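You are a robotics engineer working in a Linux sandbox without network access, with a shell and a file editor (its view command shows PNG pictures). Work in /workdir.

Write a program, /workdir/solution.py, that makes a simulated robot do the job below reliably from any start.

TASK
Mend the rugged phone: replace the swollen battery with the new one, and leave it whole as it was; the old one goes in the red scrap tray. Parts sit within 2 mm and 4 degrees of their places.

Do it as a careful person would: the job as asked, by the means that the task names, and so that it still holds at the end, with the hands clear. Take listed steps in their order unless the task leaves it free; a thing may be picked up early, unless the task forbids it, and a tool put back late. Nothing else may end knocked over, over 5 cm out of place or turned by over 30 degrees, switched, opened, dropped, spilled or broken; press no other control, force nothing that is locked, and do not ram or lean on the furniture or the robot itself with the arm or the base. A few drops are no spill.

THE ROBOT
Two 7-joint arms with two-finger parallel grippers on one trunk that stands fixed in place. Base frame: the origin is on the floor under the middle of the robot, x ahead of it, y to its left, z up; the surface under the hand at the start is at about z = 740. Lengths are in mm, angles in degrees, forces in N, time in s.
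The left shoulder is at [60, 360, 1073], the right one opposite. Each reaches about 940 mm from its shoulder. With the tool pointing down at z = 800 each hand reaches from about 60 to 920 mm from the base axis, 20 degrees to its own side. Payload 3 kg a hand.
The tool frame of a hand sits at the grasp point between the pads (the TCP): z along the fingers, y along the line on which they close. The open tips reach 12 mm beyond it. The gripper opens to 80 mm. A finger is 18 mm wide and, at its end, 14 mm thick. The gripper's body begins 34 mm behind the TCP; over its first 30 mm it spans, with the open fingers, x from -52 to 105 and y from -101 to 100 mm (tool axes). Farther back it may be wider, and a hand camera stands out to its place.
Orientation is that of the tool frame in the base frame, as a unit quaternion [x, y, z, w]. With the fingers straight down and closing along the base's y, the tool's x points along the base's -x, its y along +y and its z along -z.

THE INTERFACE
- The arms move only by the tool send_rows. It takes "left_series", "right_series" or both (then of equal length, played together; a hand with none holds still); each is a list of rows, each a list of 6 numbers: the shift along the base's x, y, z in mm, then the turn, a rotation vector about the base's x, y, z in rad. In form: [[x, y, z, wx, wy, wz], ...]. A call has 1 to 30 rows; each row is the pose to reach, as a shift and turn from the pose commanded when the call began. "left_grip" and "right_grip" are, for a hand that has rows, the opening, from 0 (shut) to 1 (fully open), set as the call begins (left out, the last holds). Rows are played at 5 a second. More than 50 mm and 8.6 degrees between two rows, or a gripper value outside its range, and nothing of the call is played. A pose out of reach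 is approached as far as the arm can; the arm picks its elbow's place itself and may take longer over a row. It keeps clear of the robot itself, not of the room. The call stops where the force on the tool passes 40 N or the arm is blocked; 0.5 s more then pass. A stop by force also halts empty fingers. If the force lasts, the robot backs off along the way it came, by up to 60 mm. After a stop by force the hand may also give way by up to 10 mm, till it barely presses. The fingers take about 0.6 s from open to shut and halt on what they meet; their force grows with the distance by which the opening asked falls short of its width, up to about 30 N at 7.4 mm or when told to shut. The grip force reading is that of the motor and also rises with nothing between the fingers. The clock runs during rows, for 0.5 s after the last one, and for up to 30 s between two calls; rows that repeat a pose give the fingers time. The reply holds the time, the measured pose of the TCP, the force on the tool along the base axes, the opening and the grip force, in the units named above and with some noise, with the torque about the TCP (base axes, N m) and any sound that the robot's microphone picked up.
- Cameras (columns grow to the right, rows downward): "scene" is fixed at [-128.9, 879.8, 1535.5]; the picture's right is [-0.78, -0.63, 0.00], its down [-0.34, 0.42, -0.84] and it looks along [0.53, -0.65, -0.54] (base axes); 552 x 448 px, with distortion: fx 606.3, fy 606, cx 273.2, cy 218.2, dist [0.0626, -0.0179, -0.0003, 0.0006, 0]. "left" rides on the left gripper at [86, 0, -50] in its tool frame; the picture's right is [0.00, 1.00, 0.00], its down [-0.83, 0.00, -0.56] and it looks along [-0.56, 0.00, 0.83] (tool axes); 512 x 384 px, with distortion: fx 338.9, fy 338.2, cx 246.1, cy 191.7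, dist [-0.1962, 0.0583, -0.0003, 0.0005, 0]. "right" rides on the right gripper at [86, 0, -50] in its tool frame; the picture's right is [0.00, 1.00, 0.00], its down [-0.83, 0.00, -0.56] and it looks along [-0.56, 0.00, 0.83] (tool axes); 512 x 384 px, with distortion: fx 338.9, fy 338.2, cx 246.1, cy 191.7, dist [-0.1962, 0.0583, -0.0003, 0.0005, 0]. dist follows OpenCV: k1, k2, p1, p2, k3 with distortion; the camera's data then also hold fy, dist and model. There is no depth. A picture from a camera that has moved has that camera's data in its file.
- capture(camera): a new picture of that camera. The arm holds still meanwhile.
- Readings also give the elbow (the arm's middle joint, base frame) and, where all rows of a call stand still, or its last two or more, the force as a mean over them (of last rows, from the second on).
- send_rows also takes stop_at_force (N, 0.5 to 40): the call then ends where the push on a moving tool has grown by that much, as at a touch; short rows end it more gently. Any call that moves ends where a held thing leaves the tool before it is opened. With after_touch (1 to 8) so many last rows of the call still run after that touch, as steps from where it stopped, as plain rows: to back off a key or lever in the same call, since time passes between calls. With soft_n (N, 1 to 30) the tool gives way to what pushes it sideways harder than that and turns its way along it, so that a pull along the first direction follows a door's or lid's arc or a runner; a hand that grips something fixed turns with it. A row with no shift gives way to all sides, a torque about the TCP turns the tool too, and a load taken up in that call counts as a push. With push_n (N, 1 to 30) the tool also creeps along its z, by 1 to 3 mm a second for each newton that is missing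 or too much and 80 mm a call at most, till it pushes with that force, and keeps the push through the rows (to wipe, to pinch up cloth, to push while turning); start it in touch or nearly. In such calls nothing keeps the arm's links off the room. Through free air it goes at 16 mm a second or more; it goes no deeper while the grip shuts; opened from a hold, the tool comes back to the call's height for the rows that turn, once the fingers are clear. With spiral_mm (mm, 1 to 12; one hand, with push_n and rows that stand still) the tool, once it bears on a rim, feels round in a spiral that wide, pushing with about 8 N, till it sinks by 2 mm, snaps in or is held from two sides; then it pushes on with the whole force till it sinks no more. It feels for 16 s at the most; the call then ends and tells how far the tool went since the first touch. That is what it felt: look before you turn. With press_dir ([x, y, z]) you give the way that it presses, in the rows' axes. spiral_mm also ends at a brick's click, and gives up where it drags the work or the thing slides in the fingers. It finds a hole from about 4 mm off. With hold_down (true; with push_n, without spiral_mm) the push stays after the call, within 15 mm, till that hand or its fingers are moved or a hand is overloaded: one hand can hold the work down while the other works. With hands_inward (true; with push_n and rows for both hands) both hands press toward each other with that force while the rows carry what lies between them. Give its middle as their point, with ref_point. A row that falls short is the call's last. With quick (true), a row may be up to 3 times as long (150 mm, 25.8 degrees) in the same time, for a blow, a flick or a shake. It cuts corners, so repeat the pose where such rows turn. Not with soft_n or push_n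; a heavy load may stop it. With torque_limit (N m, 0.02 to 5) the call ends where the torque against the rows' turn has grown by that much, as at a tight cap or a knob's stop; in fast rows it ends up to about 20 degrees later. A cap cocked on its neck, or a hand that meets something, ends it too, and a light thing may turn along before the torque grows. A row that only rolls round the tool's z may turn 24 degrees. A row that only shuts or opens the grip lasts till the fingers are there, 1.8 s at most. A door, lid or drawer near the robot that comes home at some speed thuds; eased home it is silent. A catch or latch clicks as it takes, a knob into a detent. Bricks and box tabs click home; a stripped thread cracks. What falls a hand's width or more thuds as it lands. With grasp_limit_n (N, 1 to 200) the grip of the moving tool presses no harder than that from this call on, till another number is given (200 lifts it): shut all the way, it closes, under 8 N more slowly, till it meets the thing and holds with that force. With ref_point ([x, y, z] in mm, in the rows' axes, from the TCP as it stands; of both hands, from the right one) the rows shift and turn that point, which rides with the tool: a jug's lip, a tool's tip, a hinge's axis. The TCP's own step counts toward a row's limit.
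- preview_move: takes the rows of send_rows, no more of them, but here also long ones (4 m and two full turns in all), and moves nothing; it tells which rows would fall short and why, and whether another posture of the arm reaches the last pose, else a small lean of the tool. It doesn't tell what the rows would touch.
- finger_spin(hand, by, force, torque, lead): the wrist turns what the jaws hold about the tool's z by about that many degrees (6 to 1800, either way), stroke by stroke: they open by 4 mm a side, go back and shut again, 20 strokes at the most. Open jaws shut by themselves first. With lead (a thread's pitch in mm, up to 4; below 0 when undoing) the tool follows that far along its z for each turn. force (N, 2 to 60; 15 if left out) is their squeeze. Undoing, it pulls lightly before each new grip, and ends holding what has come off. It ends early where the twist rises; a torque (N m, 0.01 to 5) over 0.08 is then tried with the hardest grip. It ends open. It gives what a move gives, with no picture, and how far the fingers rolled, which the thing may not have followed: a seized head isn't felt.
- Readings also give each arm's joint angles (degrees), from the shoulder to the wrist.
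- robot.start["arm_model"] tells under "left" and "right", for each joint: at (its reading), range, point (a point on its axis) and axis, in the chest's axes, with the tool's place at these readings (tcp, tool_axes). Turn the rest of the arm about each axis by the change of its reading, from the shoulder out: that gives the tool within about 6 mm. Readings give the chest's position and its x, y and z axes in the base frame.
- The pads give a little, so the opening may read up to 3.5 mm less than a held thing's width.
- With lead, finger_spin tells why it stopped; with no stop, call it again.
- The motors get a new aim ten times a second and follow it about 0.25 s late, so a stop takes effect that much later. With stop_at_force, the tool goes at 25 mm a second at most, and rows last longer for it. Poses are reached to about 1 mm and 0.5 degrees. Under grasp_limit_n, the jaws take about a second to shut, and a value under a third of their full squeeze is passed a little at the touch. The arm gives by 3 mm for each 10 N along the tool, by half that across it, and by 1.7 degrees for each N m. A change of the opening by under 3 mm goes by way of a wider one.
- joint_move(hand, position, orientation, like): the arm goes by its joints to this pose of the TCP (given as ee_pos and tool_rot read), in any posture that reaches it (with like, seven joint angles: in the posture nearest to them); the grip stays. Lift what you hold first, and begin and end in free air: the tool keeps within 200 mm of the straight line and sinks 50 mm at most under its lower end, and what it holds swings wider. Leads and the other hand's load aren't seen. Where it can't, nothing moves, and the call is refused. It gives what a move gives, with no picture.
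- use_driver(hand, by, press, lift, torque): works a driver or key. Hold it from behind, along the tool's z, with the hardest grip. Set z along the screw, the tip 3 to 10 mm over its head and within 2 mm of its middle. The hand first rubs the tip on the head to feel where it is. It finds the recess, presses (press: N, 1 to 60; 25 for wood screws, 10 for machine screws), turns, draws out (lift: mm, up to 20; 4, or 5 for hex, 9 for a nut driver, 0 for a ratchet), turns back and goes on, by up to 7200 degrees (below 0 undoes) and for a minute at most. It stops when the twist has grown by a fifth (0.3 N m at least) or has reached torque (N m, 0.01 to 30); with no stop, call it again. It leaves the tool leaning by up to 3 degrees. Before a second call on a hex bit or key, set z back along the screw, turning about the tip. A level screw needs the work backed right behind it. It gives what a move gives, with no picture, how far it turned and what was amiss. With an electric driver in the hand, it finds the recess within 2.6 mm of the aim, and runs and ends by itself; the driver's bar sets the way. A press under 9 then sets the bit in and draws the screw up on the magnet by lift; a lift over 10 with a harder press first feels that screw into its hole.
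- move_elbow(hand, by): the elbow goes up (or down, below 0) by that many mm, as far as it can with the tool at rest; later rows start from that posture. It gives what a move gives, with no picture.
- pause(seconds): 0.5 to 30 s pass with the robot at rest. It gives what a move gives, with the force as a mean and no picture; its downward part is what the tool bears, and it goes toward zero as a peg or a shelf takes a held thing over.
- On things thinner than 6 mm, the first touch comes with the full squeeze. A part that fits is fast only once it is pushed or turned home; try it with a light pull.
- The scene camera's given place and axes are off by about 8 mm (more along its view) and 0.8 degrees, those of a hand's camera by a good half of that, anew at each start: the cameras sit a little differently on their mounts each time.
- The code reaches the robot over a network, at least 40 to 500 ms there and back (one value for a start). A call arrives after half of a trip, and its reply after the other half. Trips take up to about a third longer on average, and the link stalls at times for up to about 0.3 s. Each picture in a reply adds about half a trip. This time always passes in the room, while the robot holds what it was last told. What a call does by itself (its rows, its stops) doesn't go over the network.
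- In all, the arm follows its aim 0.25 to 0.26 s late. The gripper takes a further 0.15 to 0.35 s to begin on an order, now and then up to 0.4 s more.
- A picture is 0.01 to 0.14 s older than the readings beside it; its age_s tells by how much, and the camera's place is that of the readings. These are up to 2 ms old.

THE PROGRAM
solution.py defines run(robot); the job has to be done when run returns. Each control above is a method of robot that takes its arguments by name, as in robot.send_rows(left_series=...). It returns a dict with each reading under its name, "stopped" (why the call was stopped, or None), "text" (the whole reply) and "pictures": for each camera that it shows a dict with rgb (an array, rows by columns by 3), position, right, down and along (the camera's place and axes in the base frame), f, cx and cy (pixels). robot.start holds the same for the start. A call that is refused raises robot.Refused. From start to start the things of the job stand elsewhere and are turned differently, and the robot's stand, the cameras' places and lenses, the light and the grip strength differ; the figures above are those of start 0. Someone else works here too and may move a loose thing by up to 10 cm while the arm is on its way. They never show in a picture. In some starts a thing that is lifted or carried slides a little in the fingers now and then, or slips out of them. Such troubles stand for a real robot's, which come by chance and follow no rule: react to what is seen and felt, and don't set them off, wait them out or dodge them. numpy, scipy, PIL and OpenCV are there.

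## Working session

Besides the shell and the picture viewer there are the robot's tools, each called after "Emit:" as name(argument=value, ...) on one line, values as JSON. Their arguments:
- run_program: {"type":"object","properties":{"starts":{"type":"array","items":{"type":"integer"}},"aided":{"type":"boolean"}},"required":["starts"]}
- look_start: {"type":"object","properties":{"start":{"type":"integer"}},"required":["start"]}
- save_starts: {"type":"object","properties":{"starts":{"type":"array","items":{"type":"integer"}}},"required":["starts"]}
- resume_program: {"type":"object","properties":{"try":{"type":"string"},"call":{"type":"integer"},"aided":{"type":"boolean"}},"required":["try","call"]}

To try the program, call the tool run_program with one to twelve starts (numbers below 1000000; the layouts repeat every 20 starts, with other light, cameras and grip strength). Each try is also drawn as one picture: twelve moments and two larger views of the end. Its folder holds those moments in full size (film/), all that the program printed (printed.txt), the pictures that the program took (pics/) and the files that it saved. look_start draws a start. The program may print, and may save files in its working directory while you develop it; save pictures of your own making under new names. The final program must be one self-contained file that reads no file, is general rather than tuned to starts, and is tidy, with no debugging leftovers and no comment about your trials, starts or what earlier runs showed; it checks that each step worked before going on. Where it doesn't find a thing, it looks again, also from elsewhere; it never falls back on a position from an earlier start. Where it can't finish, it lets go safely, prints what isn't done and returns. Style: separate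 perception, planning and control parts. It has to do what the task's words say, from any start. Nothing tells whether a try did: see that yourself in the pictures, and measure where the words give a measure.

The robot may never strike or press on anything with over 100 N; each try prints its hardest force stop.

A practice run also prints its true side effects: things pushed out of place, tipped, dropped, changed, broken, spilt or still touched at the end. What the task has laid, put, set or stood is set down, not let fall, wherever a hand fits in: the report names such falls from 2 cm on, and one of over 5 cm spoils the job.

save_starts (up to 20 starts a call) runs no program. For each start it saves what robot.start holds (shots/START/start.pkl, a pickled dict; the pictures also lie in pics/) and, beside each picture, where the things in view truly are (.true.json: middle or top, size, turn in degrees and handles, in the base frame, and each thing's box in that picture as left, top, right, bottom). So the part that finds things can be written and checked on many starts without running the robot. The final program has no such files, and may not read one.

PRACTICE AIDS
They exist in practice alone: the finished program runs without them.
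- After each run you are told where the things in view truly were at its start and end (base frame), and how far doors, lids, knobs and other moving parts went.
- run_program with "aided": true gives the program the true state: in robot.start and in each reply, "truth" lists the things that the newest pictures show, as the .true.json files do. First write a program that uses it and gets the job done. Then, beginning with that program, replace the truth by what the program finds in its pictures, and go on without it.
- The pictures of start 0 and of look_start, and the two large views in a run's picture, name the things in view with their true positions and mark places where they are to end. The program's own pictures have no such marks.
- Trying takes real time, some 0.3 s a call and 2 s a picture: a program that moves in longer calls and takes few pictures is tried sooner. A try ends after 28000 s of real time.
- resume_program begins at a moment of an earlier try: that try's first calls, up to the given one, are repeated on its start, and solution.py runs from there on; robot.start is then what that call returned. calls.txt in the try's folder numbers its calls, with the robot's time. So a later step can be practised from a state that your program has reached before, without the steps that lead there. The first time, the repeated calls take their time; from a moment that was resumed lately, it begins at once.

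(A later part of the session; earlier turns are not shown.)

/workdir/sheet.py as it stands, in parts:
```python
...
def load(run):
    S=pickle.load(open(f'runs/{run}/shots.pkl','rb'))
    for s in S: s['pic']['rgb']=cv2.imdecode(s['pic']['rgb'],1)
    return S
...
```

```bash
cd /workdir && python - <<'EOF'
import pickle
for run in ['013_start0','013_start6','013_start12']+[f'015_start{s}' for s in (3,4,9,14,21,23,26,27,30,35,36)]:
    S=pickle.load(open(f'runs/{run}/shots.pkl','rb'))
    out=[]
    for s in S:
        if s['tag'] in('placed new battery','placed inner seal lid','placed phone back cover') and (s['tag']!='placed inner seal lid' or any('new' in o for o in out)) and (s['tag']!='placed phone back cover' or out):
            t={x['name']:x for x in s['truth']}; n=s['tag'][7:]; ph=t['rugged phone']
            out.append(f"{n[:3]} d={[round(a-b) for a,b in zip(t[n]['centre'],ph['centre'])]} y{t[n]['yaw']-ph['yaw']:.0f} t{t[n]['tilt']} {t[n]['foot_top_z']}")
    print(run,' | '.join(out))
EOF
for s in 9 21; do grep -A16 "^. hover" runs/015_start$s/log.txt | cut -c1-200 | grep -v "^--" | head -36; echo; done
```

```text
013_start0 new d=[-16, 0, 3] y0 t0 [764.0, 773.0] | inn d=[-16, 0, 4] y0 t0 [764.0, 776.0] | pho d=[-16, 0, 5] y0 t0 [764.0, 778.0]
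013_start6 new d=[-17, -1, 3] y0 t0 [764.0, 773.0] | inn d=[-16, 0, 5] y0 t0 [765.0, 777.0] | pho d=[-16, 0, 6] y0 t0 [765.0, 779.0]
013_start12 new d=[-16, 1, 3] y0 t0 [764.0, 773.0] | inn d=[-16, 0, 5] y0 t0 [765.0, 777.0] | pho d=[-15, 0, 6] y0 t0 [765.0, 779.0]
015_start3 new d=[-16, 0, 3] y0 t0 [764.0, 773.0] | inn d=[-16, 0, 4] y0 t0 [764.0, 776.0] | pho d=[-16, 0, 5] y0 t0 [764.0, 778.0]
015_start4 new d=[-15, -1, 3] y0 t0 [764.0, 773.0] | inn d=[-16, 0, 4] y0 t0 [764.0, 776.0] | pho d=[-16, 0, 5] y0 t0 [764.0, 778.0]
015_start9 new d=[-17, 0, 3] y0 t0 [764.0, 773.0] | inn d=[-16, 1, 5] y0 t0 [765.0, 777.0] | pho d=[-16, 0, 6] y0 t0 [765.0, 779.0]
015_start14 new d=[-16, 0, 3] y0 t0 [764.0, 773.0] | inn d=[-16, 0, 4] y0 t0 [764.0, 776.0] | pho d=[-16, 0, 5] y0 t0 [764.0, 778.0]
015_start21 new d=[-16, -1, 3] y2 t0 [764.0, 773.0] | inn d=[-16, 0, 5] y1 t0 [765.0, 777.0] | pho d=[-16, 0, 6] y0 t0 [765.0, 779.0]
015_start23 new d=[-15, 0, 3] y0 t0 [764.0, 773.0] | inn d=[-16, 0, 4] y0 t0 [764.0, 776.0] | pho d=[-16, 0, 5] y0 t0 [764.0, 778.0]
015_start26 new d=[-16, 0, 3] y0 t0 [764.0, 773.0] | inn d=[-16, 0, 4] y0 t0 [764.0, 776.0] | pho d=[-16, 0, 5] y0 t0 [764.0, 778.0]
015_start27 new d=[-16, 0, 3] y0 t0 [764.0, 773.0] | inn d=[-16, 0, 4] y0 t0 [764.0, 776.0] | pho d=[-16, 0, 5] y0 t0 [764.0, 778.0]
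015_start30 new d=[-16, 0, 3] y0 t0 [764.0, 773.0] | inn d=[-16, 0, 4] y0 t0 [764.0, 776.0] | pho d=[-16, 0, 5] y0 t0 [764.0, 778.0]
015_start35 new d=[-15, 0, 3] y0 t0 [764.0, 773.0] | inn d=[-16, 0, 4] y0 t0 [764.0, 776.0] | pho d=[-16, 0, 5] y0 t0 [764.0, 778.0]
015_start36 new d=[-15, -1, 3] y0 t0 [764.0, 773.0] | inn d=[-16, 0, 4] y0 t0 [764.0, 776.0] | pho d=[-16, 0, 5] y0 t0 [764.0, 778.0]
l hover    t=133.5 pos=[520.4, 125.3, 793.1] err=[1.2, 1.3, 1.5] rpy=[0.0, -0.2, -0.1] F=[-0.2, -0.3, -1.0] w=34.9 []
      TRUTH new battery [518.0, 125.0, 781.0] -90.0 0 rel [-2.4, -0.3, -12.1]
l fine     t=135.6 pos=[520.1, 122.7, 789.0] err=[1.7, -0.4, 1.9] rpy=[0.0, -0.2, -0.1] F=[0.8, -0.2, 0.0] w=34.9 []
      TRUTH new battery [518.0, 123.0, 777.0] -90.0 0 rel [-2.1, 0.3, -12.0]
l fine     t=136.9 pos=[518.6, 124.0, 786.6] err=[-0.9, 0.4, -0.9] rpy=[0.0, -0.2, -0.1] F=[0.3, -0.5, 0.3] w=34.9 []
      TRUTH new battery [516.0, 124.0, 775.0] -90.0 0 rel [-2.6, 0.0, -11.6]
l down     t=139.0 pos=[519.9, 123.6, 780.5] err=[0.4, -0.0, 2.9] rpy=[0.0, -0.2, -0.1] F=[0.6, 0.5, -0.6] w=34.9 ['stopped in row 7 (left hand): the force on the tool changed by as much as was asked;
      TRUTH new battery [518.0, 124.0, 769.0] -90.0 0 rel [-1.9, 0.4, -11.5]
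l open     t=141.1 pos=[518.5, 123.6, 780.7] err=[-1.0, -0.0, 0.2] rpy=[0.0, -0.2, -0.1] F=[0.1, 0.1, -0.2] w=43.8 []
      TRUTH new battery [516.0, 124.0, 769.0] -90.0 0 rel [-2.5, 0.4, -11.7]
l up       t=142.4 pos=[519.0, 124.6, 804.4] err=[-0.5, 1.0, -1.1] rpy=[0.0, -0.2, -0.1] F=[0.4, -0.2, -0.7] w=43.8 []
l look     t=143.8 pos=[518.4, 126.3, 852.3] err=[0.4, 2.3, 0.3] rpy=[0.0, -0.2, -0.1] F=[-0.1, 0.0, 0.3] w=80.0 []
l look     t=145.3 pos=[518.5, 126.3, 852.1] err=[0.5, 2.3, 0.1] rpy=[0.0, -0.2, -0.1] F=[0.1, 0.1, -0.2] w=80.0 []
l look     t=147.2 pos=[537.4, 27.1, 839.0] err=[-1.6, 3.1, 0.0] rpy=[0.1, -0.2, -0.1] F=[0.0, 0.7, -0.3] w=80.0 []
l above    t=148.9 pos=[543.2, 23.5, 786.4] err=[-0.8, -0.5, 1.2] rpy=[0.1, 0.1, -0.1] F=[0.0, 1.4, -0.1] w=53.4 []
l descend  t=151.2 pos=[545.4, 21.7, 762.1] err=[1.0, -2.6, -1.1] rpy=[0.1, 0.1, -0.1] F=[0.7, -0.4, 0.3] w=53.4 []
l shut     t=153.4 pos=[545.5, 21.8, 762.2] err=[0.1, 0.1, 0.1] rpy=[0.1, 0.0, -0.1] F=[0.0, -0.2, -0.0] w=45.3 []
l hover    t=163.3 pos=[518.2, 123.4, 788.1] err=[-0.5, -0.6, 0.9] rpy=[0.1, 0.0, -0.1] F=[1.0, -0.2, -0.4] w=45.3 []
      TRUTH inner seal lid [516.0, 124.0, 782.0] -90.0 0 rel [-2.2, 0.6, -6.1]
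l fine     t=165.5 pos=[519.8, 124.2, 783.7] err=[0.7, -0.2, 1.0] rpy=[0.1, 0.0, -0.1] F=[0.3, 0.1, -0.3] w=45.3 []
      TRUTH inner seal lid [518.0, 124.0, 778.0] -90.0 0 rel [-1.8, -0.2, -5.7]
l fine     t=166.9 pos=[519.8, 123.8, 782.7] err=[1.5, -0.5, 1.5] rpy=[0.1, 0.0, -0.1] F=[-0.3, 0.1, 0.7] w=45.3 []
l down     t=168.9 pos=[518.8, 124.2, 776.9] err=[0.5, -0.1, 3.7] rpy=[0.0, 0.0, -0.1] F=[0.1, 0.7, 0.7] w=45.3 ['stopped in row 6 (left hand): the force on the tool changed by as much as was asked; t
      TRUTH inner seal lid [517.0, 124.0, 771.0] -90.0 0 rel [-1.8, -0.2, -5.9]
l press    t=170.7 pos=[519.0, 124.0, 776.9] err=[0.7, -0.3, 9.0] rpy=[0.0, 0.0, -0.1] F=[0.2, 0.7, 0.8] w=45.3 ['stopped in row 5 (left hand): the force on the tool changed by as much as was asked; t
l open     t=173.0 pos=[518.0, 124.9, 776.3] err=[-0.3, 0.6, -0.6] rpy=[0.0, 0.0, -0.1] F=[-0.4, -0.1, 1.7] w=54.4 ['heard: snap']
l up       t=174.4 pos=[517.6, 124.8, 800.7] err=[-0.7, 0.5, -1.2] rpy=[0.0, 0.0, 0.0] F=[1.2, -0.3, -0.6] w=54.4 []
l look     t=175.7 pos=[517.4, 125.7, 851.5] err=[-0.6, 1.7, -0.5] rpy=[0.0, 0.0, -0.1] F=[-0.2, -0.6, 0.5] w=80.1 []
l look     t=177.2 pos=[517.3, 125.6, 851.3] err=[-0.7, 1.6, -0.7] rpy=[0.0, 0.0, -0.1] F=[-0.3, 0.0, 0.1] w=80.1 []
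l look     t=179.3 pos=[437.3, 13.3, 838.6] err=[-2.7, -0.7, -0.4] rpy=[0.1, 0.0, -0.1] F=[-0.5, 0.2, -1.0] w=80.1 []
l above    t=181.0 pos=[448.1, 15.0, 787.2] err=[3.1, 1.0, 0.0] rpy=[-0.0, 0.1, -0.1] F=[0.1, 0.7, -0.6] w=66.0 []
l descend  t=183.6 pos=[445.4, 13.7, 763.7] err=[0.4, -0.3, 0.5] rpy=[0.0, 0.0, 0.0] F=[0.6, 0.8, -0.2] w=66.0 []
l shut     t=185.7 pos=[445.2, 13.8, 763.6] err=[0.2, -0.2, 0.4] rpy=[0.0, 0.0, -0.1] F=[0.0, -0.1, -0.1] w=56.9 []
l lift     t=188.1 pos=[445.3, 13.5, 799.8] err=[0.3, -0.5, -0.4] rpy=[0.0, 0.0, -0.1] F=[0.4, -0.1, -0.6] w=57.2 []
l hover    t=196.8 pos=[515.7, 125.0, 788.9] err=[-0.2, 1.0, -0.7] rpy=[0.0, 0.0, -0.1] F=[0.5, -0.6, -0.4] w=57.2 []
      TRUTH phone back cover [515.0, 125.0, 782.0] -90.0 0 rel [-0.7, 0.0, -6.9]

r hover    t=135.4 pos=[466.6, -74.5, 788.3] err=[-0.3, 0.5, -0.6] rpy=[0.0, 0.0, 0.0] F=[0.1, 0.5, -0.1] w=35.4 []
      TRUTH new battery [467.0, -75.0, 779.0] -90.0 0 rel [0.4, -0.5, -9.3]
r fine     t=137.7 pos=[466.2, -74.4, 784.3] err=[-0.9, 0.9, -0.1] rpy=[0.0, 0.0, 0.0] F=[0.0, -0.8, -1.1] w=35.4 []
      TRUTH new battery [467.0, -75.0, 775.0] -90.0 0 rel [0.8, -0.6, -9.3]
r fine     t=139.1 pos=[467.7, -75.4, 782.9] err=[0.1, 0.4, 0.0] rpy=[0.0, 0.0, 0.0] F=[0.0, -1.5, -0.5] w=35.4 []
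      TRUTH new battery [468.0, -76.0, 774.0] -90.0 0 rel [0.3, -0.6, -8.9]
r down     t=140.3 pos=[467.5, -75.4, 782.7] err=[-0.1, 0.4, 7.8] rpy=[0.0, 0.0, 0.0] F=[-0.3, -0.6, 0.3] w=35.4 ['stopped in row 2 (right hand): the force on the tool changed by as much as was asked;
r SPIRAL   t=158.3 pos=[465.7, -75.6, 778.6] err=[-1.9, 0.2, -4.1] rpy=[-0.2, -0.1, 1.7] F=[-0.1, -0.1, 6.6] w=35.4 ['the right tool went since the first touch: [-1.8, -0.4, 0.8]']
      TRUTH new battery [466.0, -75.0, 769.0] -88.0 0 rel [0.3, 0.6, -9.6]
r open     t=160.8 pos=[464.7, -75.6, 777.5] err=[-1.0, 0.0, -1.1] rpy=[-0.1, -0.1, 2.2] F=[0.3, 0.0, 0.4] w=44.3 []
r up       t=162.2 pos=[464.6, -75.8, 802.2] err=[-1.1, -0.2, -1.4] rpy=[-0.1, -0.1, 2.7] F=[0.8, 0.2, -0.1] w=44.3 []
r look     t=163.6 pos=[465.8, -75.5, 851.2] err=[-1.2, -0.5, -0.8] rpy=[0.2, -0.1, 0.9] F=[0.8, -0.2, -0.3] w=80.2 []
r look     t=165.3 pos=[465.9, -75.4, 851.2] err=[-1.1, -0.4, -0.8] rpy=[0.2, -0.1, 0.9] F=[0.1, 0.1, -0.2] w=80.2 []
r look     t=167.4 pos=[478.0, 24.8, 838.1] err=[0.0, -0.2, -0.9] rpy=[0.2, -0.1, 0.9] F=[-0.1, -0.2, 0.4] w=80.2 []
r above    t=169.3 pos=[481.8, 25.8, 784.0] err=[-1.2, 0.8, -1.2] rpy=[0.2, -0.1, 1.0] F=[-0.7, 0.7, 0.8] w=53.9 []
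r descend  t=171.8 pos=[482.3, 24.4, 761.6] err=[-1.3, -0.2, -1.6] rpy=[0.2, -0.1, 0.9] F=[0.4, -0.6, 0.6] w=53.9 []
r shut     t=174.1 pos=[482.2, 24.7, 761.9] err=[-1.4, 0.1, -1.3] rpy=[0.2, -0.1, 0.9] F=[0.1, 0.0, 0.0] w=45.6 []
r hover    t=184.6 pos=[464.2, -74.9, 786.3] err=[-1.2, 0.1, -1.6] rpy=[0.2, -0.1, 1.0] F=[-0.7, -0.4, -0.2] w=45.6 []
      TRUTH inner seal lid [465.0, -75.0, 780.0] -89.0 0 rel [0.8, -0.1, -6.3]
r fine     t=186.9 pos=[465.2, -74.8, 782.5] err=[-1.1, 0.3, -0.9] rpy=[0.2, -0.1, 1.0] F=[-0.5, 0.3, 0.1] w=45.6 []
      TRUTH inner seal lid [466.0, -75.0, 776.0] -89.0 0 rel [0.8, -0.2, -6.5]
r fine     t=188.3 pos=[465.3, -74.9, 780.4] err=[-1.1, 0.3, -1.5] rpy=[0.1, -0.1, 0.9] F=[0.0, -0.8, 0.6] w=45.6 []
      TRUTH inner seal lid [466.0, -75.0, 774.0] -89.0 0 rel [0.7, -0.1, -6.4]
r down     t=189.6 pos=[465.4, -75.0, 780.2] err=[-1.0, 0.2, 6.3] rpy=[0.2, -0.1, 0.9] F=[0.3, -1.1, 0.2] w=45.6 ['stopped in row 2 (right hand): the force on the tool changed by as much as was asked;
r SPIRAL   t=196.0 pos=[466.5, -76.1, 777.5] err=[0.1, -0.9, -2.7] rpy=[0.7, -0.2, 1.1] F=[-0.3, -0.8, 7.4] w=45.6 ['the right tool went since the first touch: [0.6, -1.2, 0.5]', 'stopped in row 6 (ri
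      TRUTH inner seal lid [467.0, -76.0, 771.0] -89.0 1 rel [0.5, 0.1, -6.5]
r press    t=197.7 pos=[466.5, -76.0, 777.3] err=[0.0, 0.1, 8.8] rpy=[0.7, -0.2, 1.1] F=[0.5, -0.2, 3.6] w=45.6 ['stopped in row 5 (right hand): the force on the tool changed by as much as was asked; 
r open     t=200.2 pos=[466.6, -76.0, 776.7] err=[0.1, 0.1, -0.6] rpy=[0.6, -0.2, 1.1] F=[-0.4, -0.3, 1.8] w=54.3 ['heard: snap']
      TRUTH inner seal lid [467.0, -76.0, 771.0] -89.0 0 rel [0.4, 0.0, -5.7]
r up       t=201.7 pos=[466.4, -76.2, 801.6] err=[-0.1, -0.1, -0.7] rpy=[0.7, -0.4, 1.1] F=[-0.3, 0.4, 0.0] w=54.2 []
r look     t=203.1 pos=[468.2, -76.3, 850.4] err=[0.2, -0.3, -1.6] rpy=[0.1, -0.0, 0.2] F=[0.3, -0.7, 0.7] w=80.1 []
r look     t=204.8 pos=[468.3, -76.3, 850.2] err=[0.3, -0.3, -1.8] rpy=[0.1, -0.0, 0.2] F=[0.1, 0.2, 0.2] w=80.1 []
r look     t=206.9 pos=[509.0, -186.6, 837.1] err=[1.0, -0.6, -1.9] rpy=[0.2, -0.0, 0.2] F=[-1.0, -0.2, -0.4] w=80.1 []
r above    t=208.8 pos=[512.9, -185.6, 785.4] err=[-0.1, 0.4, -1.8] rpy=[0.1, 0.1, 0.2] F=[-0.4, -0.1, -0.6] w=66.1 []
r hover    t=224.8 pos=[466.0, -76.1, 787.3] err=[0.5, -0.1, -0.8] rpy=[0.2, -0.0, 0.2] F=[0.1, -0.5, 0.0] w=57.4 []
      TRUTH phone back cover [466.0, -76.0, 781.0] -90.0 0 rel [0.0, 0.1, -6.3]
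```

```bash
cd /workdir; ls; cat aided3.py
```

```text
aided1.py
aided2.py
aided3.py
ba0.py
exp1.py
exp10.py
exp2.py
exp3.py
exp4.py
exp5.py
exp6.py
exp7.py
exp8.py
exp9.py
geo0.py
head2.py
lib0.py
mont.py
my
ort0.py
pics
runs
sheet.py
shots
solution.py
start0
wall.py
import numpy as np, cv2, pickle
from scipy.spatial.transform import Rotation as Rot
DOWN = Rot.from_quat([0, 1, 0, 0])
def orient(yaw=0, pitch=0):
    return Rot.from_euler('z', yaw, degrees=True) * Rot.from_euler('y', pitch, degrees=True) * DOWN
KNOWN = ('time_s', 'left_', 'right_', 'chest', 'left joints', 'right joints')
T={}; SHOTS=[]; LOG=[]
class Lost(Exception): pass
class Arm:
    def __init__(s, robot, hand):
        s.r, s.h = robot, hand; s.last = robot.start; s.sync(); s.heard=[]
    def sync(s): s.p, s.R = s.pos, s.rot
    pos = property(lambda s: np.array(s.last[s.h + '_ee_pos'], float))
    rot = property(lambda s: Rot.from_quat(s.last[s.h + '_tool_rot']))
    width = property(lambda s: s.last[s.h + '_grip_width'])
    force = property(lambda s: np.array(s.last.get(s.h + '_mean force',s.last[s.h+'_force'])))
    def log(s, tag):
        l = s.last; h = s.h; e = (s.rot * DOWN.inv()).as_euler('xyz', degrees=True)
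        ex=[x[:90] for x in l['text'].split('\n') if not x.startswith(KNOWN)]
        LOG.append(f"{h[0]} {tag:8s} t={l['time_s']:.1f} pos={l[h+'_ee_pos']} err={np.round(s.pos-s.p,1).tolist()} rpy={np.round(e,1).tolist()} F={s.force.round(1).tolist()} w={l[h+'_grip_width']} {ex}")
    def go(s, p=None, R=None, step=40, turn=8, grip=None, hold=1, tag='', free=True, **kw):
        p = s.p if p is None else np.array(p, float); R = s.R if R is None else R
        d = p - s.p; w = (R * s.R.inv()).as_rotvec()
        n = max(1, int(np.ceil(np.linalg.norm(d) / step)), int(np.ceil(np.degrees(np.linalg.norm(w)) / turn)))
        if n + hold > 30:
            s.go(s.p + d / 2, Rot.from_rotvec(w / 2) * s.R, step, turn, grip, 0, tag, free, **kw)
            if s.last['stopped']: return s.last
            return s.go(p, R, step, turn, grip, hold, tag, free, **kw)
        rows = [[float(x) for x in np.r_[d, w] * k / n] for k in range(1, n + 1)]; rows += [rows[-1]] * hold
        a = {s.h + '_series': rows}
        if grip is not None: a[s.h + '_grip'] = float(grip) / 80
        s.last = s.r.send_rows(**a, **kw); p0=s.p; s.p, s.R = p, R
        s.log(tag); s.hear(s.last)
        if s.last['stopped'] and np.linalg.norm(d)>0.1:
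            s.p = p0 + d*np.clip((s.pos-p0)@d/(d@d),0,1)
        if free and np.linalg.norm(s.pos - s.p) > 2.5: s.p = s.pos
        if (s.rot * R.inv()).magnitude() > 0.02 and free: s.R = s.rot
        note(s.last, s)
        return s.last
    def hear(s,r):
        for x in r['text'].split('\n'):
            if x.startswith('heard'): s.heard.append(x)
    def look(s, target, dist, R, tag='', grip=None):
        along = R.apply([-0.56, 0, 0.83]); along /= np.linalg.norm(along)
        s.go(np.array(target, float) - along * dist - R.apply([86, 0, -50]), R, hold=1, tag=tag, grip=grip)
        s.snap(tag)
    def snap(s, tag):
        r = s.r.capture(camera=s.h); note(r, s); s.hear(r)
        pic=dict(r['pictures'][s.h]); pic['rgb']=cv2.imencode('.png',pic['rgb'])[1]
        SHOTS.append(dict(tag=tag, hand=s.h, pic=pic, truth=r['truth'], reading={k:v for k,v in s.last.items() if k not in ('truth','pictures','text')}))
def note(r, arm):
    t=r.get('truth') or []
    if isinstance(t,dict): t=t['things']
    for x in t:
        if 'centre' not in x or 'yaw' not in x: continue
        o=T.get(x['name'])
        if o is None or np.linalg.norm(np.array(o['centre'])-x['centre'])>1.5 or abs(o['yaw']-x['yaw'])>1 or o['tilt']!=x['tilt']:
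            LOG.append(f"      TRUTH {x['name']} {x['centre']} {x['yaw']} {x['tilt']} rel {np.round(np.array(x['centre'])-arm.pos,1).tolist()}")
        T[x['name']]=x
def cen(n): return np.array(T[n]['centre'],float)
def yaw(n): return (T[n]['yaw']+90+180)%360-180
def foot(n): return T[n]['foot_top_z'][0]
SIZE={'phone back cover':(103,58,14,12),'inner seal lid':(68,46,12,10),'swollen battery':(58,36,9,6.5),'new battery':(58,36,9,6.5),'red scrap tray':(84,100,22,0),'rugged phone':(156,80,29,0)}
def box(c,yw,l,w): return ((float(c[0]),float(c[1])),(float(l),float(w)),float(yw))
def hits(a,b): return cv2.rotatedRectangleIntersection(a,b)[0]!=0
def run(robot):
    EV=[]
    try: job(robot,EV); EV.append('DONE')
    except Exception as e: EV.append('LOST '+repr(e))
    open('log.txt','w').write('\n'.join(LOG))
    pickle.dump(SHOTS,open('shots.pkl','wb'))
    print(EV)
def job(robot,EV):
    note(robot.start, Arm(robot,'left'))
    B = cen('phone repair board'); sg=1 if B[1]>0 else -1
    L = Arm(robot, 'left' if sg>0 else 'right'); H = Arm(robot, 'right' if sg>0 else 'left')
    H.go([380,B[1]-sg*430,1150], orient(0), tag='park')
    def overview(): L.go([L.p[0],L.p[1],max(L.p[2],860)],tag='rise'); L.look([B[0],B[1],749],440,orient(0,20),'overview',grip=80)
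    overview()
    ph=cen('rugged phone')+[0,0,12]
    for y,p,d in ((0,22,190),(45,0,170),(0,-15,170),(-80,0,160),(0,0,165)): L.look(ph,d,orient(y*sg,p),'calib')
    def wrap(a): return ((a*sg+130)%180-130)*sg
    def depth(n,c,yw):
        l,w,h,d=SIZE[n]
        t='red scrap tray'
        if hits(box(c,yw,22,w+8+32),box(cen(t),yaw(t),84,100)) and n=='phone back cover': return 6
        return d
    def pick(n):
        l,w,h,d=SIZE[n]
        for k in range(4):
            c=cen(n); a=wrap(yaw(n)); u=Rot.from_euler('z',a,degrees=True).apply([1,0,0])
            L.go([*(c-5*u)[:2],foot(n)+90], orient(a), grip=80, tag='look'); L.snap('look '+n)
            if np.linalg.norm(cen(n)-c)>5: EV.append('moved@look '+n); overview(); continue
            if T[n]['tilt']>4:
                EV.append(f'tilted {n} {T[n]}')
                for y,p in ((0,20),(-80*sg,0),(45*sg,0)): L.look(c,170,orient(y,p),'tilted '+n)
                raise Lost(n)
            dd=min(depth(n,c,a),depth(n,cen('rugged phone')+[-15.6,0,0],0))
            g=np.array([c[0],c[1],foot(n)+h-dd+12.2])
            L.go(g+[0,0,dd+12], orient(a), grip=w+8, tag='above'); L.snap('above '+n)
            if np.linalg.norm(cen(n)-c)>3: EV.append(f'moved@above {n} {c} {cen(n)}'); overview(); continue
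            L.go(g-(L.pos-L.p)*[.5,.5,0], step=4, stop_at_force=4, hold=0, tag='descend')
            L.go(grip=0, hold=4, tag='shut', free=False); L.snap('held0 '+n)
            if abs(L.width-w)>4: EV.append('empty '+n); L.go(L.p+[0,0,40],grip=w+8); overview(); continue
            return
        raise Lost(n)
    def loosen(n):
        for a in (1.3,-1.8,2.3,-2.8):
            a=np.radians(a)
            rs=[[0,0,.4,0,0,a/2],[0,0,.9,0,0,a],[0,0,1.5,0,0,a],[0,0,2.3,0,0,a/2]]+[[0,0,3,0,0,0]]*4
            L.last=robot.send_rows(**{L.h+'_series':[[float(x) for x in r] for r in rs]}); L.p=L.p+[0,0,3]; L.log('wiggle'); L.hear(L.last); note(L.last,L)
            if L.force[2]>-1.1: break
            EV.append('heavy'); L.go(L.p-[0,0,3],step=1.5,tag='back',free=False)
        L.heard=[]
    def held(n):
        return abs(L.width-SIZE[n][1])<4 and 'left the tool' not in str(L.last['stopped'])
    def lift(n):
        for k in range(3):
            r0=cen(n)-L.pos
            L.go(L.p+[0,0,786-foot(n)], step=8, tag='lift')
            if not held(n): return False
            L.snap('held1 '+n)
            if foot(n)>783: return True
            EV.append(f'slid@lift {n} {np.round(cen(n)-L.pos-r0,1)} {T[n]["tilt"]}')
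        return True
    def dropped(n):
        L.go(L.p+[0,0,40],step=15,tag='off'); overview(); EV.append(f'drop {n} {T[n]["centre"]} {yaw(n)} {T[n]["tilt"]}')
    def release(n):
        L.go(grip=SIZE[n][1]+8, hold=3, tag='open',free=False)
        L.go(L.p+[0,0,25], step=12, hold=0, tag='up')
    def put(n, xy, z, a):
        L.go([xy[0],xy[1],L.p[2]], orient(a), step=5, stop_at_force=4, tag='carry')
        if not held(n): return False
        L.snap('held2 '+n)
        if n=='swollen battery' and np.linalg.norm(cen('red scrap tray')[:2]-xy)>5:
            EV.append(f'tray moved {xy} {cen("red scrap tray")}'); return put(n,cen('red scrap tray')[:2],z,wrap(yaw('red scrap tray')))
        L.go(L.p+[0,0,z-5-foot(n)], step=4, stop_at_force=2, hold=0, tag='down')
        if not held(n): return False
        release(n)
        L.go(L.p+[0,0,55], tag='up', grip=80); L.snap('placed '+n); return True
    def spot(n):
        l,w,_,_=SIZE[n]; best=None
        for dx in range(-100,101,10):
            for dy in range(-160,161,10):
                p=B[:2]+[dx,dy]
                if abs(dx)+l/2>136: continue
                if any(hits(b,box(cen(m),yaw(m),*SIZE[m][:2])) for m in SIZE if m!=n and m in T for b in (box(p,0,l+20,w+20),box(p,0,40,w+70))): continue
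                cost=abs(dy)+0.5*dx-0.1*dy*sg
                if best is None or cost<best[0]: best=(cost,p)
        return best[1]
    def lookphone(tag='phone'):
        ph=cen('rugged phone'); L.go([ph[0]-15,ph[1],852],orient(),tag='look',grip=80); L.snap(tag)
    def remove(n,fast):
        for k in range(5):
            lookphone() if k==0 else None
            if n=='swollen battery':
                t='red scrap tray'; c=cen(t); L.go([c[0],c[1],880],orient(wrap(yaw(t))),tag='look'); L.snap('tray')
            L.heard=[]; pick(n)
            if fast and k==0: loosen(n)
            if n=='swollen battery': ok=lift(n) and put(n,cen(t)[:2],753,wrap(yaw(t)))
            else: ok=lift(n) and put(n,spot(n),749,0)
            if ok: return
            dropped(n)
        raise Lost(n)
    def insert(n,snapfit):
        l,w,h,_=SIZE[n]
        for k in range(5):
            lookphone(); L.heard=[]; pick(n); off0=L.pos-cen(n); gz=L.pos[2]-foot(n)
            u=(L.rot*DOWN.inv()).inv().apply(off0)
            if not lift(n): dropped(n); continue
            tgt=cen('rugged phone')[:2]+[-15.8,0]
            L.go([tgt[0]+u[0],tgt[1],L.p[2]], orient(0,0), step=5, stop_at_force=4, tag='carry')
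            if not held(n): dropped(n); continue
            L.snap('held2 '+n)
            off=L.pos-cen(n)
            if np.linalg.norm(off-u)>1.8 or T[n]['tilt']>1: EV.append(f'slid {n} {np.round(off-u,1)} {T[n]["tilt"]}'); u=off; gz=L.pos[2]-foot(n)
            p=np.array([tgt[0]+u[0],tgt[1],764+gz])
            back=np.array([-1.5 if n=='phone back cover' else 0,0,0])
            L.go(p+back+[0,0,11], step=4, tag='hover')
            L.snap('held3 '+n)
            L.go(L.p+0.7*(p-L.pos)*[1,1,0]+[0,0,-4.5], step=1.5, tag='fine')
            L.go(L.p+0.7*(p-L.pos)*[1,1,0]+[0,0,-1.5], step=1.5, tag='fine')
            e0=np.round(L.pos-p,1)
            L.go([L.p[0],L.p[1],p[2]-3], step=1.5, stop_at_force=2, hold=0, tag='down')
            if not held(n): dropped(n); continue
            gap=L.pos[2]-p[2]; EV.append(f'{n[:3]} e={e0[:2]} {np.round(L.pos-p,1)}')
            if gap>2.0:
                L.go(hold=5, push_n=8, spiral_mm=3, tag='SPIRAL', free=False); L.sync(); EV.append(f'spiral {np.round(L.pos-p,1)}')
            if snapfit and not (L.heard and L.heard[-1].endswith('snap')):
                L.go(L.p+[0,0,-9],step=1.5,stop_at_force=12,hold=0,tag='press')
            L.snap('held4 '+n)
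            release(n)
            if snapfit and not (L.heard and L.heard[-1].endswith('snap')):
                L.go([tgt[0],tgt[1],764+h+12.2+6],grip=0,hold=2,tag='over'); 
                L.go(L.p+[0,0,-10],step=2,stop_at_force=2,hold=0,tag='touch')
                L.go(hold=8,push_n=14,soft_n=1,tag='press',free=False); L.go(hold=8,push_n=1,soft_n=1,tag='ease',free=False); L.sync()
                L.go(L.p+[0,0,12],step=3,hold=0,tag='up'); EV.append('fingertip')
            if snapfit: EV.append(str(L.heard))
            lookphone('placed '+n)
            if np.linalg.norm(cen(n)[:2]-tgt)<2.2 and T[n]['tilt']<2 and foot(n)<765.5: return
            EV.append(f'not seated {T[n]["centre"]} {T[n]["tilt"]}')
        raise Lost(n)
    remove('phone back cover',True); remove('inner seal lid',True); remove('swollen battery',False)
    insert('new battery',False); insert('inner seal lid',True); insert('phone back cover',True)
    overview()
```

```bash
cd /workdir; cat geo0.py sheet.py mont.py ba0.py; ls runs | tail -40
```

```text
import numpy as np, cv2, json, glob
from scipy.spatial.transform import Rotation as Rot
from scipy.optimize import least_squares
class Pic:
    def __init__(s, f):
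        s.f=f; s.rgb=cv2.imread(f)[:,:,::-1].copy(); j=json.load(open(f[:-4]+'.json'))
        s.j=j; s.pos=np.array(j['position']); A=np.array([j['right'],j['down'],j['along']]).T
        u,_,vt=np.linalg.svd(A); s.A=u@vt
    def pose(s,m):
        return s.pos+s.A@m[:3], s.A@Rot.from_rotvec(m[3:]).as_matrix()
    def proj(s,P,m):
        c,A=s.pose(m); q=(np.asarray(P,float)-c)@A; x=q[...,0]/q[...,2]; y=q[...,1]/q[...,2]
        k1,k2,p1,p2,k3=s.j['dist']; r=x*x+y*y; d=1+k1*r+k2*r*r
        return np.stack([s.j['f']*(x*d+2*p1*x*y+p2*(r+2*x*x))+s.j['cx'], s.j['fy']*(y*d+p1*(r+2*y*y)+2*p2*x*y)+s.j['cy']],-1)
    def ortho(s,m,x0,x1,y0,y1,z,res=0.2):
        X,Y=np.meshgrid(np.arange(x0,x1,res),np.arange(y1,y0,-res))
        uv=s.proj(np.stack([X,Y,np.full_like(X,z)],-1),m).astype(np.float32)
        return cv2.remap(s.rgb,uv[...,0],uv[...,1],cv2.INTER_CUBIC)
import pickle, sys, cv2, numpy as np
def load(run):
    S=pickle.load(open(f'runs/{run}/shots.pkl','rb'))
    for s in S: s['pic']['rgb']=cv2.imdecode(s['pic']['rgb'],1)
    return S
def sheet(ims,out,cols):
    ims=list(ims)
    while len(ims)%cols: ims.append(np.zeros_like(ims[0]))
    cv2.imwrite(out,np.vstack([np.hstack(ims[i:i+cols]) for i in range(0,len(ims),cols)]))
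if __name__=='__main__':
    S=load(sys.argv[1]); idx=[int(a) for a in sys.argv[3:]]
    if not idx: print([(i,s['tag']) for i,s in enumerate(S)]); print(S[0]['pic'].keys())
    else:
        ims=[]
        for i in idx:
            im=S[i]['pic']['rgb'][:,:,::-1].copy(); cv2.putText(im,f"{i} {S[i]['tag']}",(4,14),0,0.5,(0,255,255),1); ims.append(im)
        sheet(ims,sys.argv[2],3)
import sys, cv2, numpy as np
def mont(files, out, cols=3, scale=1.0, crop=None):
    ims=[]
    for f in files:
        im=cv2.imread(f)
        if crop: im=im[crop[1]:crop[3],crop[0]:crop[2]]
        im=cv2.resize(im,None,fx=scale,fy=scale,interpolation=cv2.INTER_CUBIC)
        cv2.putText(im,f.split('/')[-1][:-4]+' '+f.split('/')[1],(4,14),0,0.45,(0,255,255),1)
        ims.append(im)
    h=max(i.shape[0] for i in ims); w=max(i.shape[1] for i in ims)
    ims=[cv2.copyMakeBorder(i,0,h-i.shape[0],0,w-i.shape[1],0) for i in ims]
    while len(ims)%cols: ims.append(np.zeros_like(ims[0]))
    cv2.imwrite(out,np.vstack([np.hstack(ims[i:i+cols]) for i in range(0,len(ims),cols)]))
if __name__=='__main__':
    mont(sys.argv[4:],sys.argv[1],int(sys.argv[2]),float(sys.argv[3]))
from geo0 import *
files=[f'runs/003_start0/pics/{n:03d}_left.png' for n in (20,22,25,27,30,33,35,38,40,42,45)]
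pics=[Pic(f) for f in files]
m=np.zeros(6)
# planar matching on the phone's top, by ECC against a reference ortho
def bright(p,m,P,r):
    o=p.ortho(m,P[0]-r,P[0]+r,P[1]-r,P[1]+r,P[2],0.1).astype(float)
    g=cv2.GaussianBlur(o[...,0]+o[...,1],(0,0),2)
    t=(np.median(g)+np.percentile(g,99))/2
    n,lab,st,cen=cv2.connectedComponentsWithStats((g>t).astype(np.uint8))
    k=1+np.argmax(st[1:,4]); c=cen[k]
    return np.array([P[0]-r+c[0]*0.1,P[1]+r-c[1]*0.1,P[2]]), 2*np.sqrt(st[k,4]/np.pi)*0.1
F=np.array([537,59,778.])
use=[0,1,2,3,4,5,6,7]
for it in range(4):
    obs=[]
    for i in use:
        P,d=bright(pics[i],m,F,10 if it==0 else 7); obs.append(pics[i].proj(P,m)); print(i,P.round(2),round(d,2))
    def res(v):
        return np.concatenate([(pics[i].proj([v[6],v[7],778],v[:6])-o) for i,o in zip(use,obs)]+[v[:3]/40,v[3:6]/0.08])
    r=least_squares(res,np.r_[m,F[:2]]); m=r.x[:6]; F[:2]=r.x[6:]
    print(m[:3],np.degrees(m[3:]),F,np.round(r.fun,2))
np.save('my/m0.npy',m)
004_start0
005_start0
006_start0
007_start0
008_start0
009_start0
010_start0
011_start1
011_start14
011_start2
011_start3
011_start6
011_start9
012_start1
012_start3
012_start6
013_start0
013_start1
013_start12
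013_start14
013_start3
013_start4
013_start6
013_start9
014_start12
014_start4
014_start6
014_start9
015_start14
015_start21
015_start23
015_start26
015_start27
015_start3
015_start30
015_start35
015_start36
015_start38
015_start4
015_start9
```

```bash
cd /workdir; python sheet.py 015_start21; python sheet.py 015_start21 my/s1.png 0 1 2 3 4 5 6 7 8 9 10 11
```

```text
[(0, 'overview'), (1, 'calib'), (2, 'calib'), (3, 'calib'), (4, 'calib'), (5, 'calib'), (6, 'phone'), (7, 'look phone back cover'), (8, 'above phone back cover'), (9, 'held0 phone back cover'), (10, 'held1 phone back cover'), (11, 'held2 phone back cover'), (12, 'placed phone back cover'), (13, 'phone'), (14, 'look inner seal lid'), (15, 'above inner seal lid'), (16, 'held0 inner seal lid'), (17, 'held1 inner seal lid'), (18, 'held2 inner seal lid'), (19, 'placed inner seal lid'), (20, 'phone'), (21, 'tray'), (22, 'look swollen battery'), (23, 'above swollen battery'), (24, 'held0 swollen battery'), (25, 'held1 swollen battery'), (26, 'held2 swollen battery'), (27, 'placed swollen battery'), (28, 'phone'), (29, 'look new battery'), (30, 'above new battery'), (31, 'held0 new battery'), (32, 'held1 new battery'), (33, 'held2 new battery'), (34, 'held3 new battery'), (35, 'held4 new battery'), (36, 'placed new battery'), (37, 'phone'), (38, 'look inner seal lid'), (39, 'above inner seal lid'), (40, 'held0 inner seal lid'), (41, 'held1 inner seal lid'), (42, 'held2 inner seal lid'), (43, 'held3 inner seal lid'), (44, 'held4 inner seal lid'), (45, 'placed inner seal lid'), (46, 'phone'), (47, 'look phone back cover'), (48, 'above phone back cover'), (49, 'held0 phone back cover'), (50, 'held1 phone back cover'), (51, 'held2 phone back cover'), (52, 'held3 phone back cover'), (53, 'held4 phone back cover'), (54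, 'placed phone back cover'), (55, 'overview')]
dict_keys(['position', 'right', 'down', 'along', 'f', 'cx', 'cy', 'fy', 'dist', 'model', 'age_s', 'rgb'])
```

View /workdir/my/s1.png

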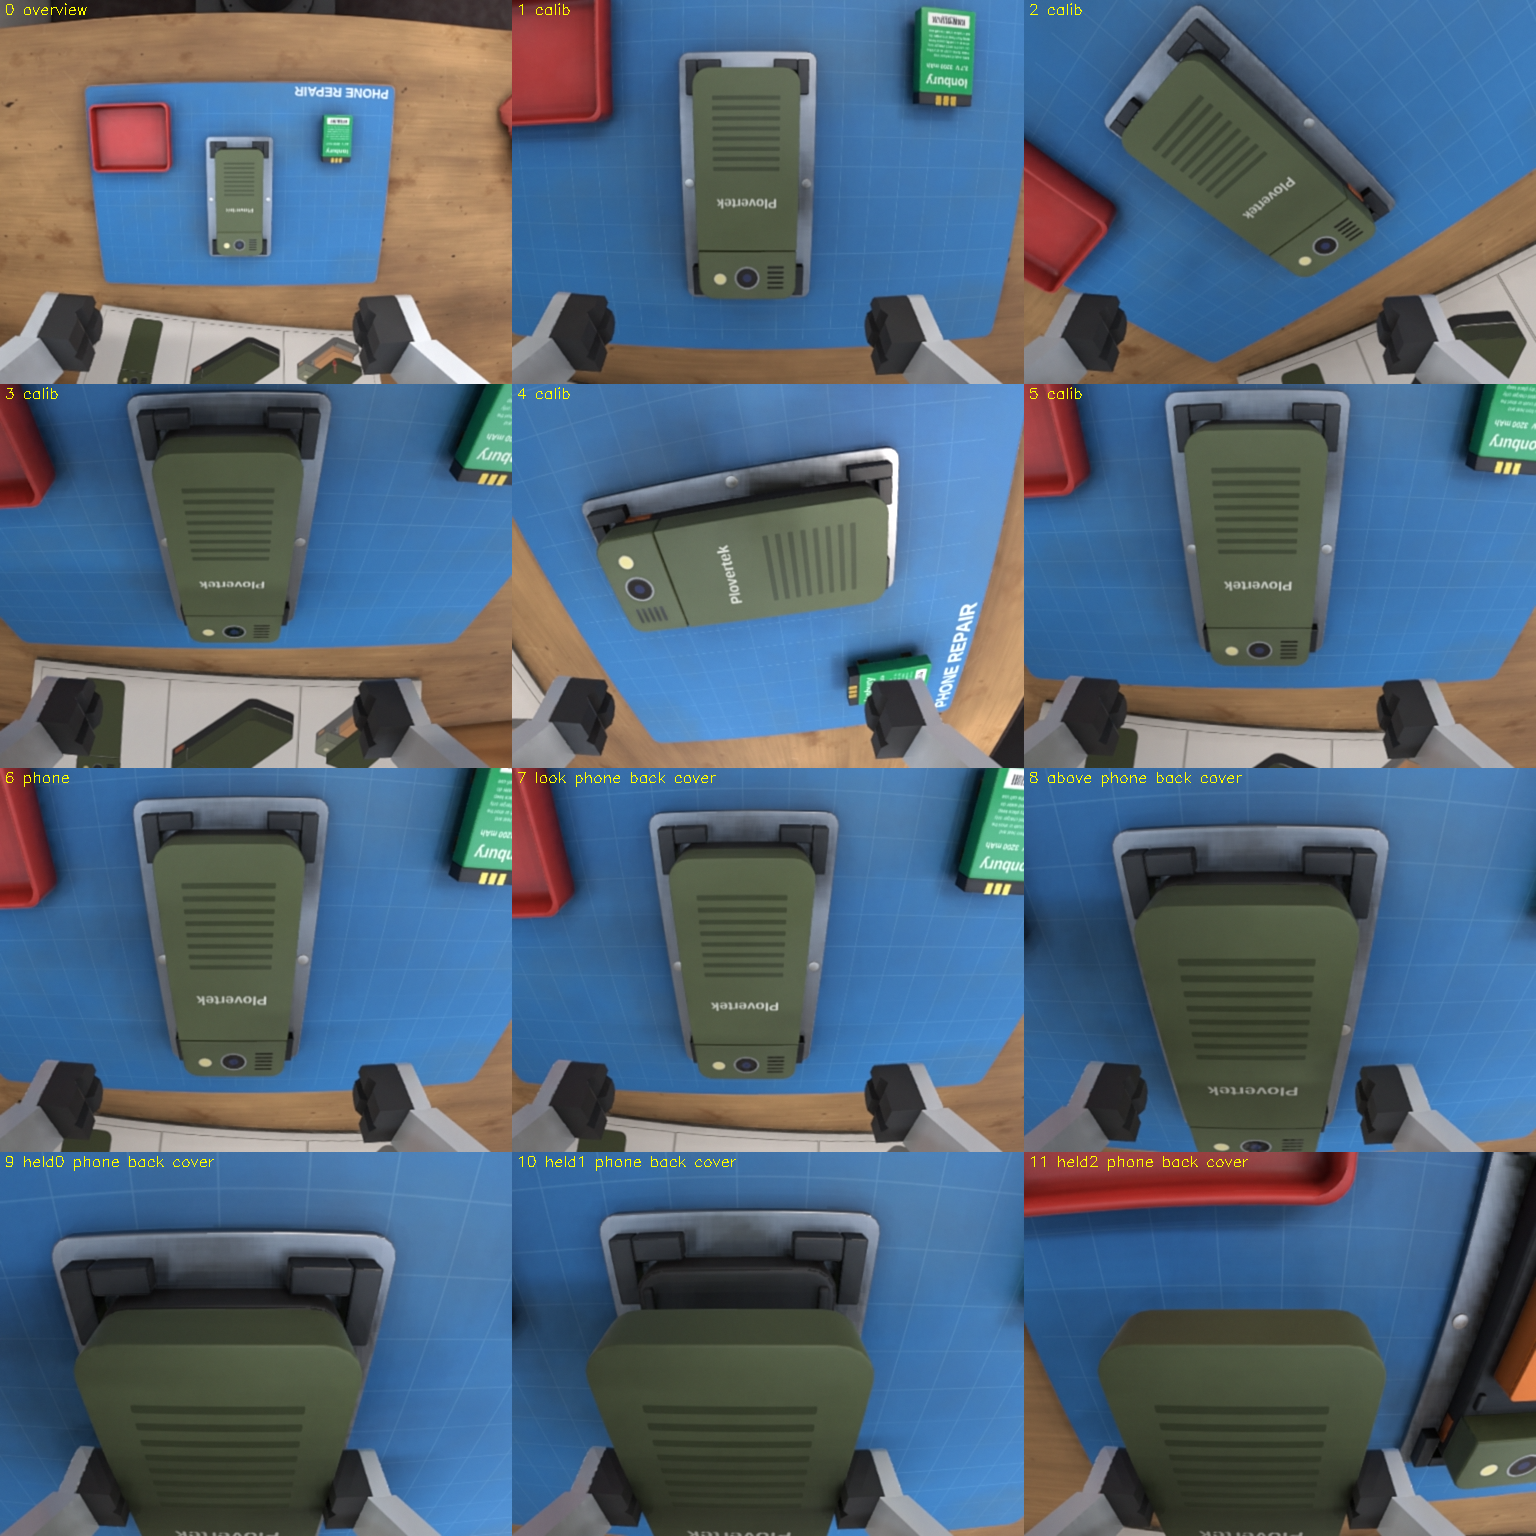

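```bash
cd /workdir; python sheet.py 015_start21 my/s1.png 12 13 15 17 19 20 21 23 25 26 27 28;  python sheet.py 015_start21 my/s2.png 29 30 32 34 36 38 41 43 45 47 52 55
```

```text
(no output)
```

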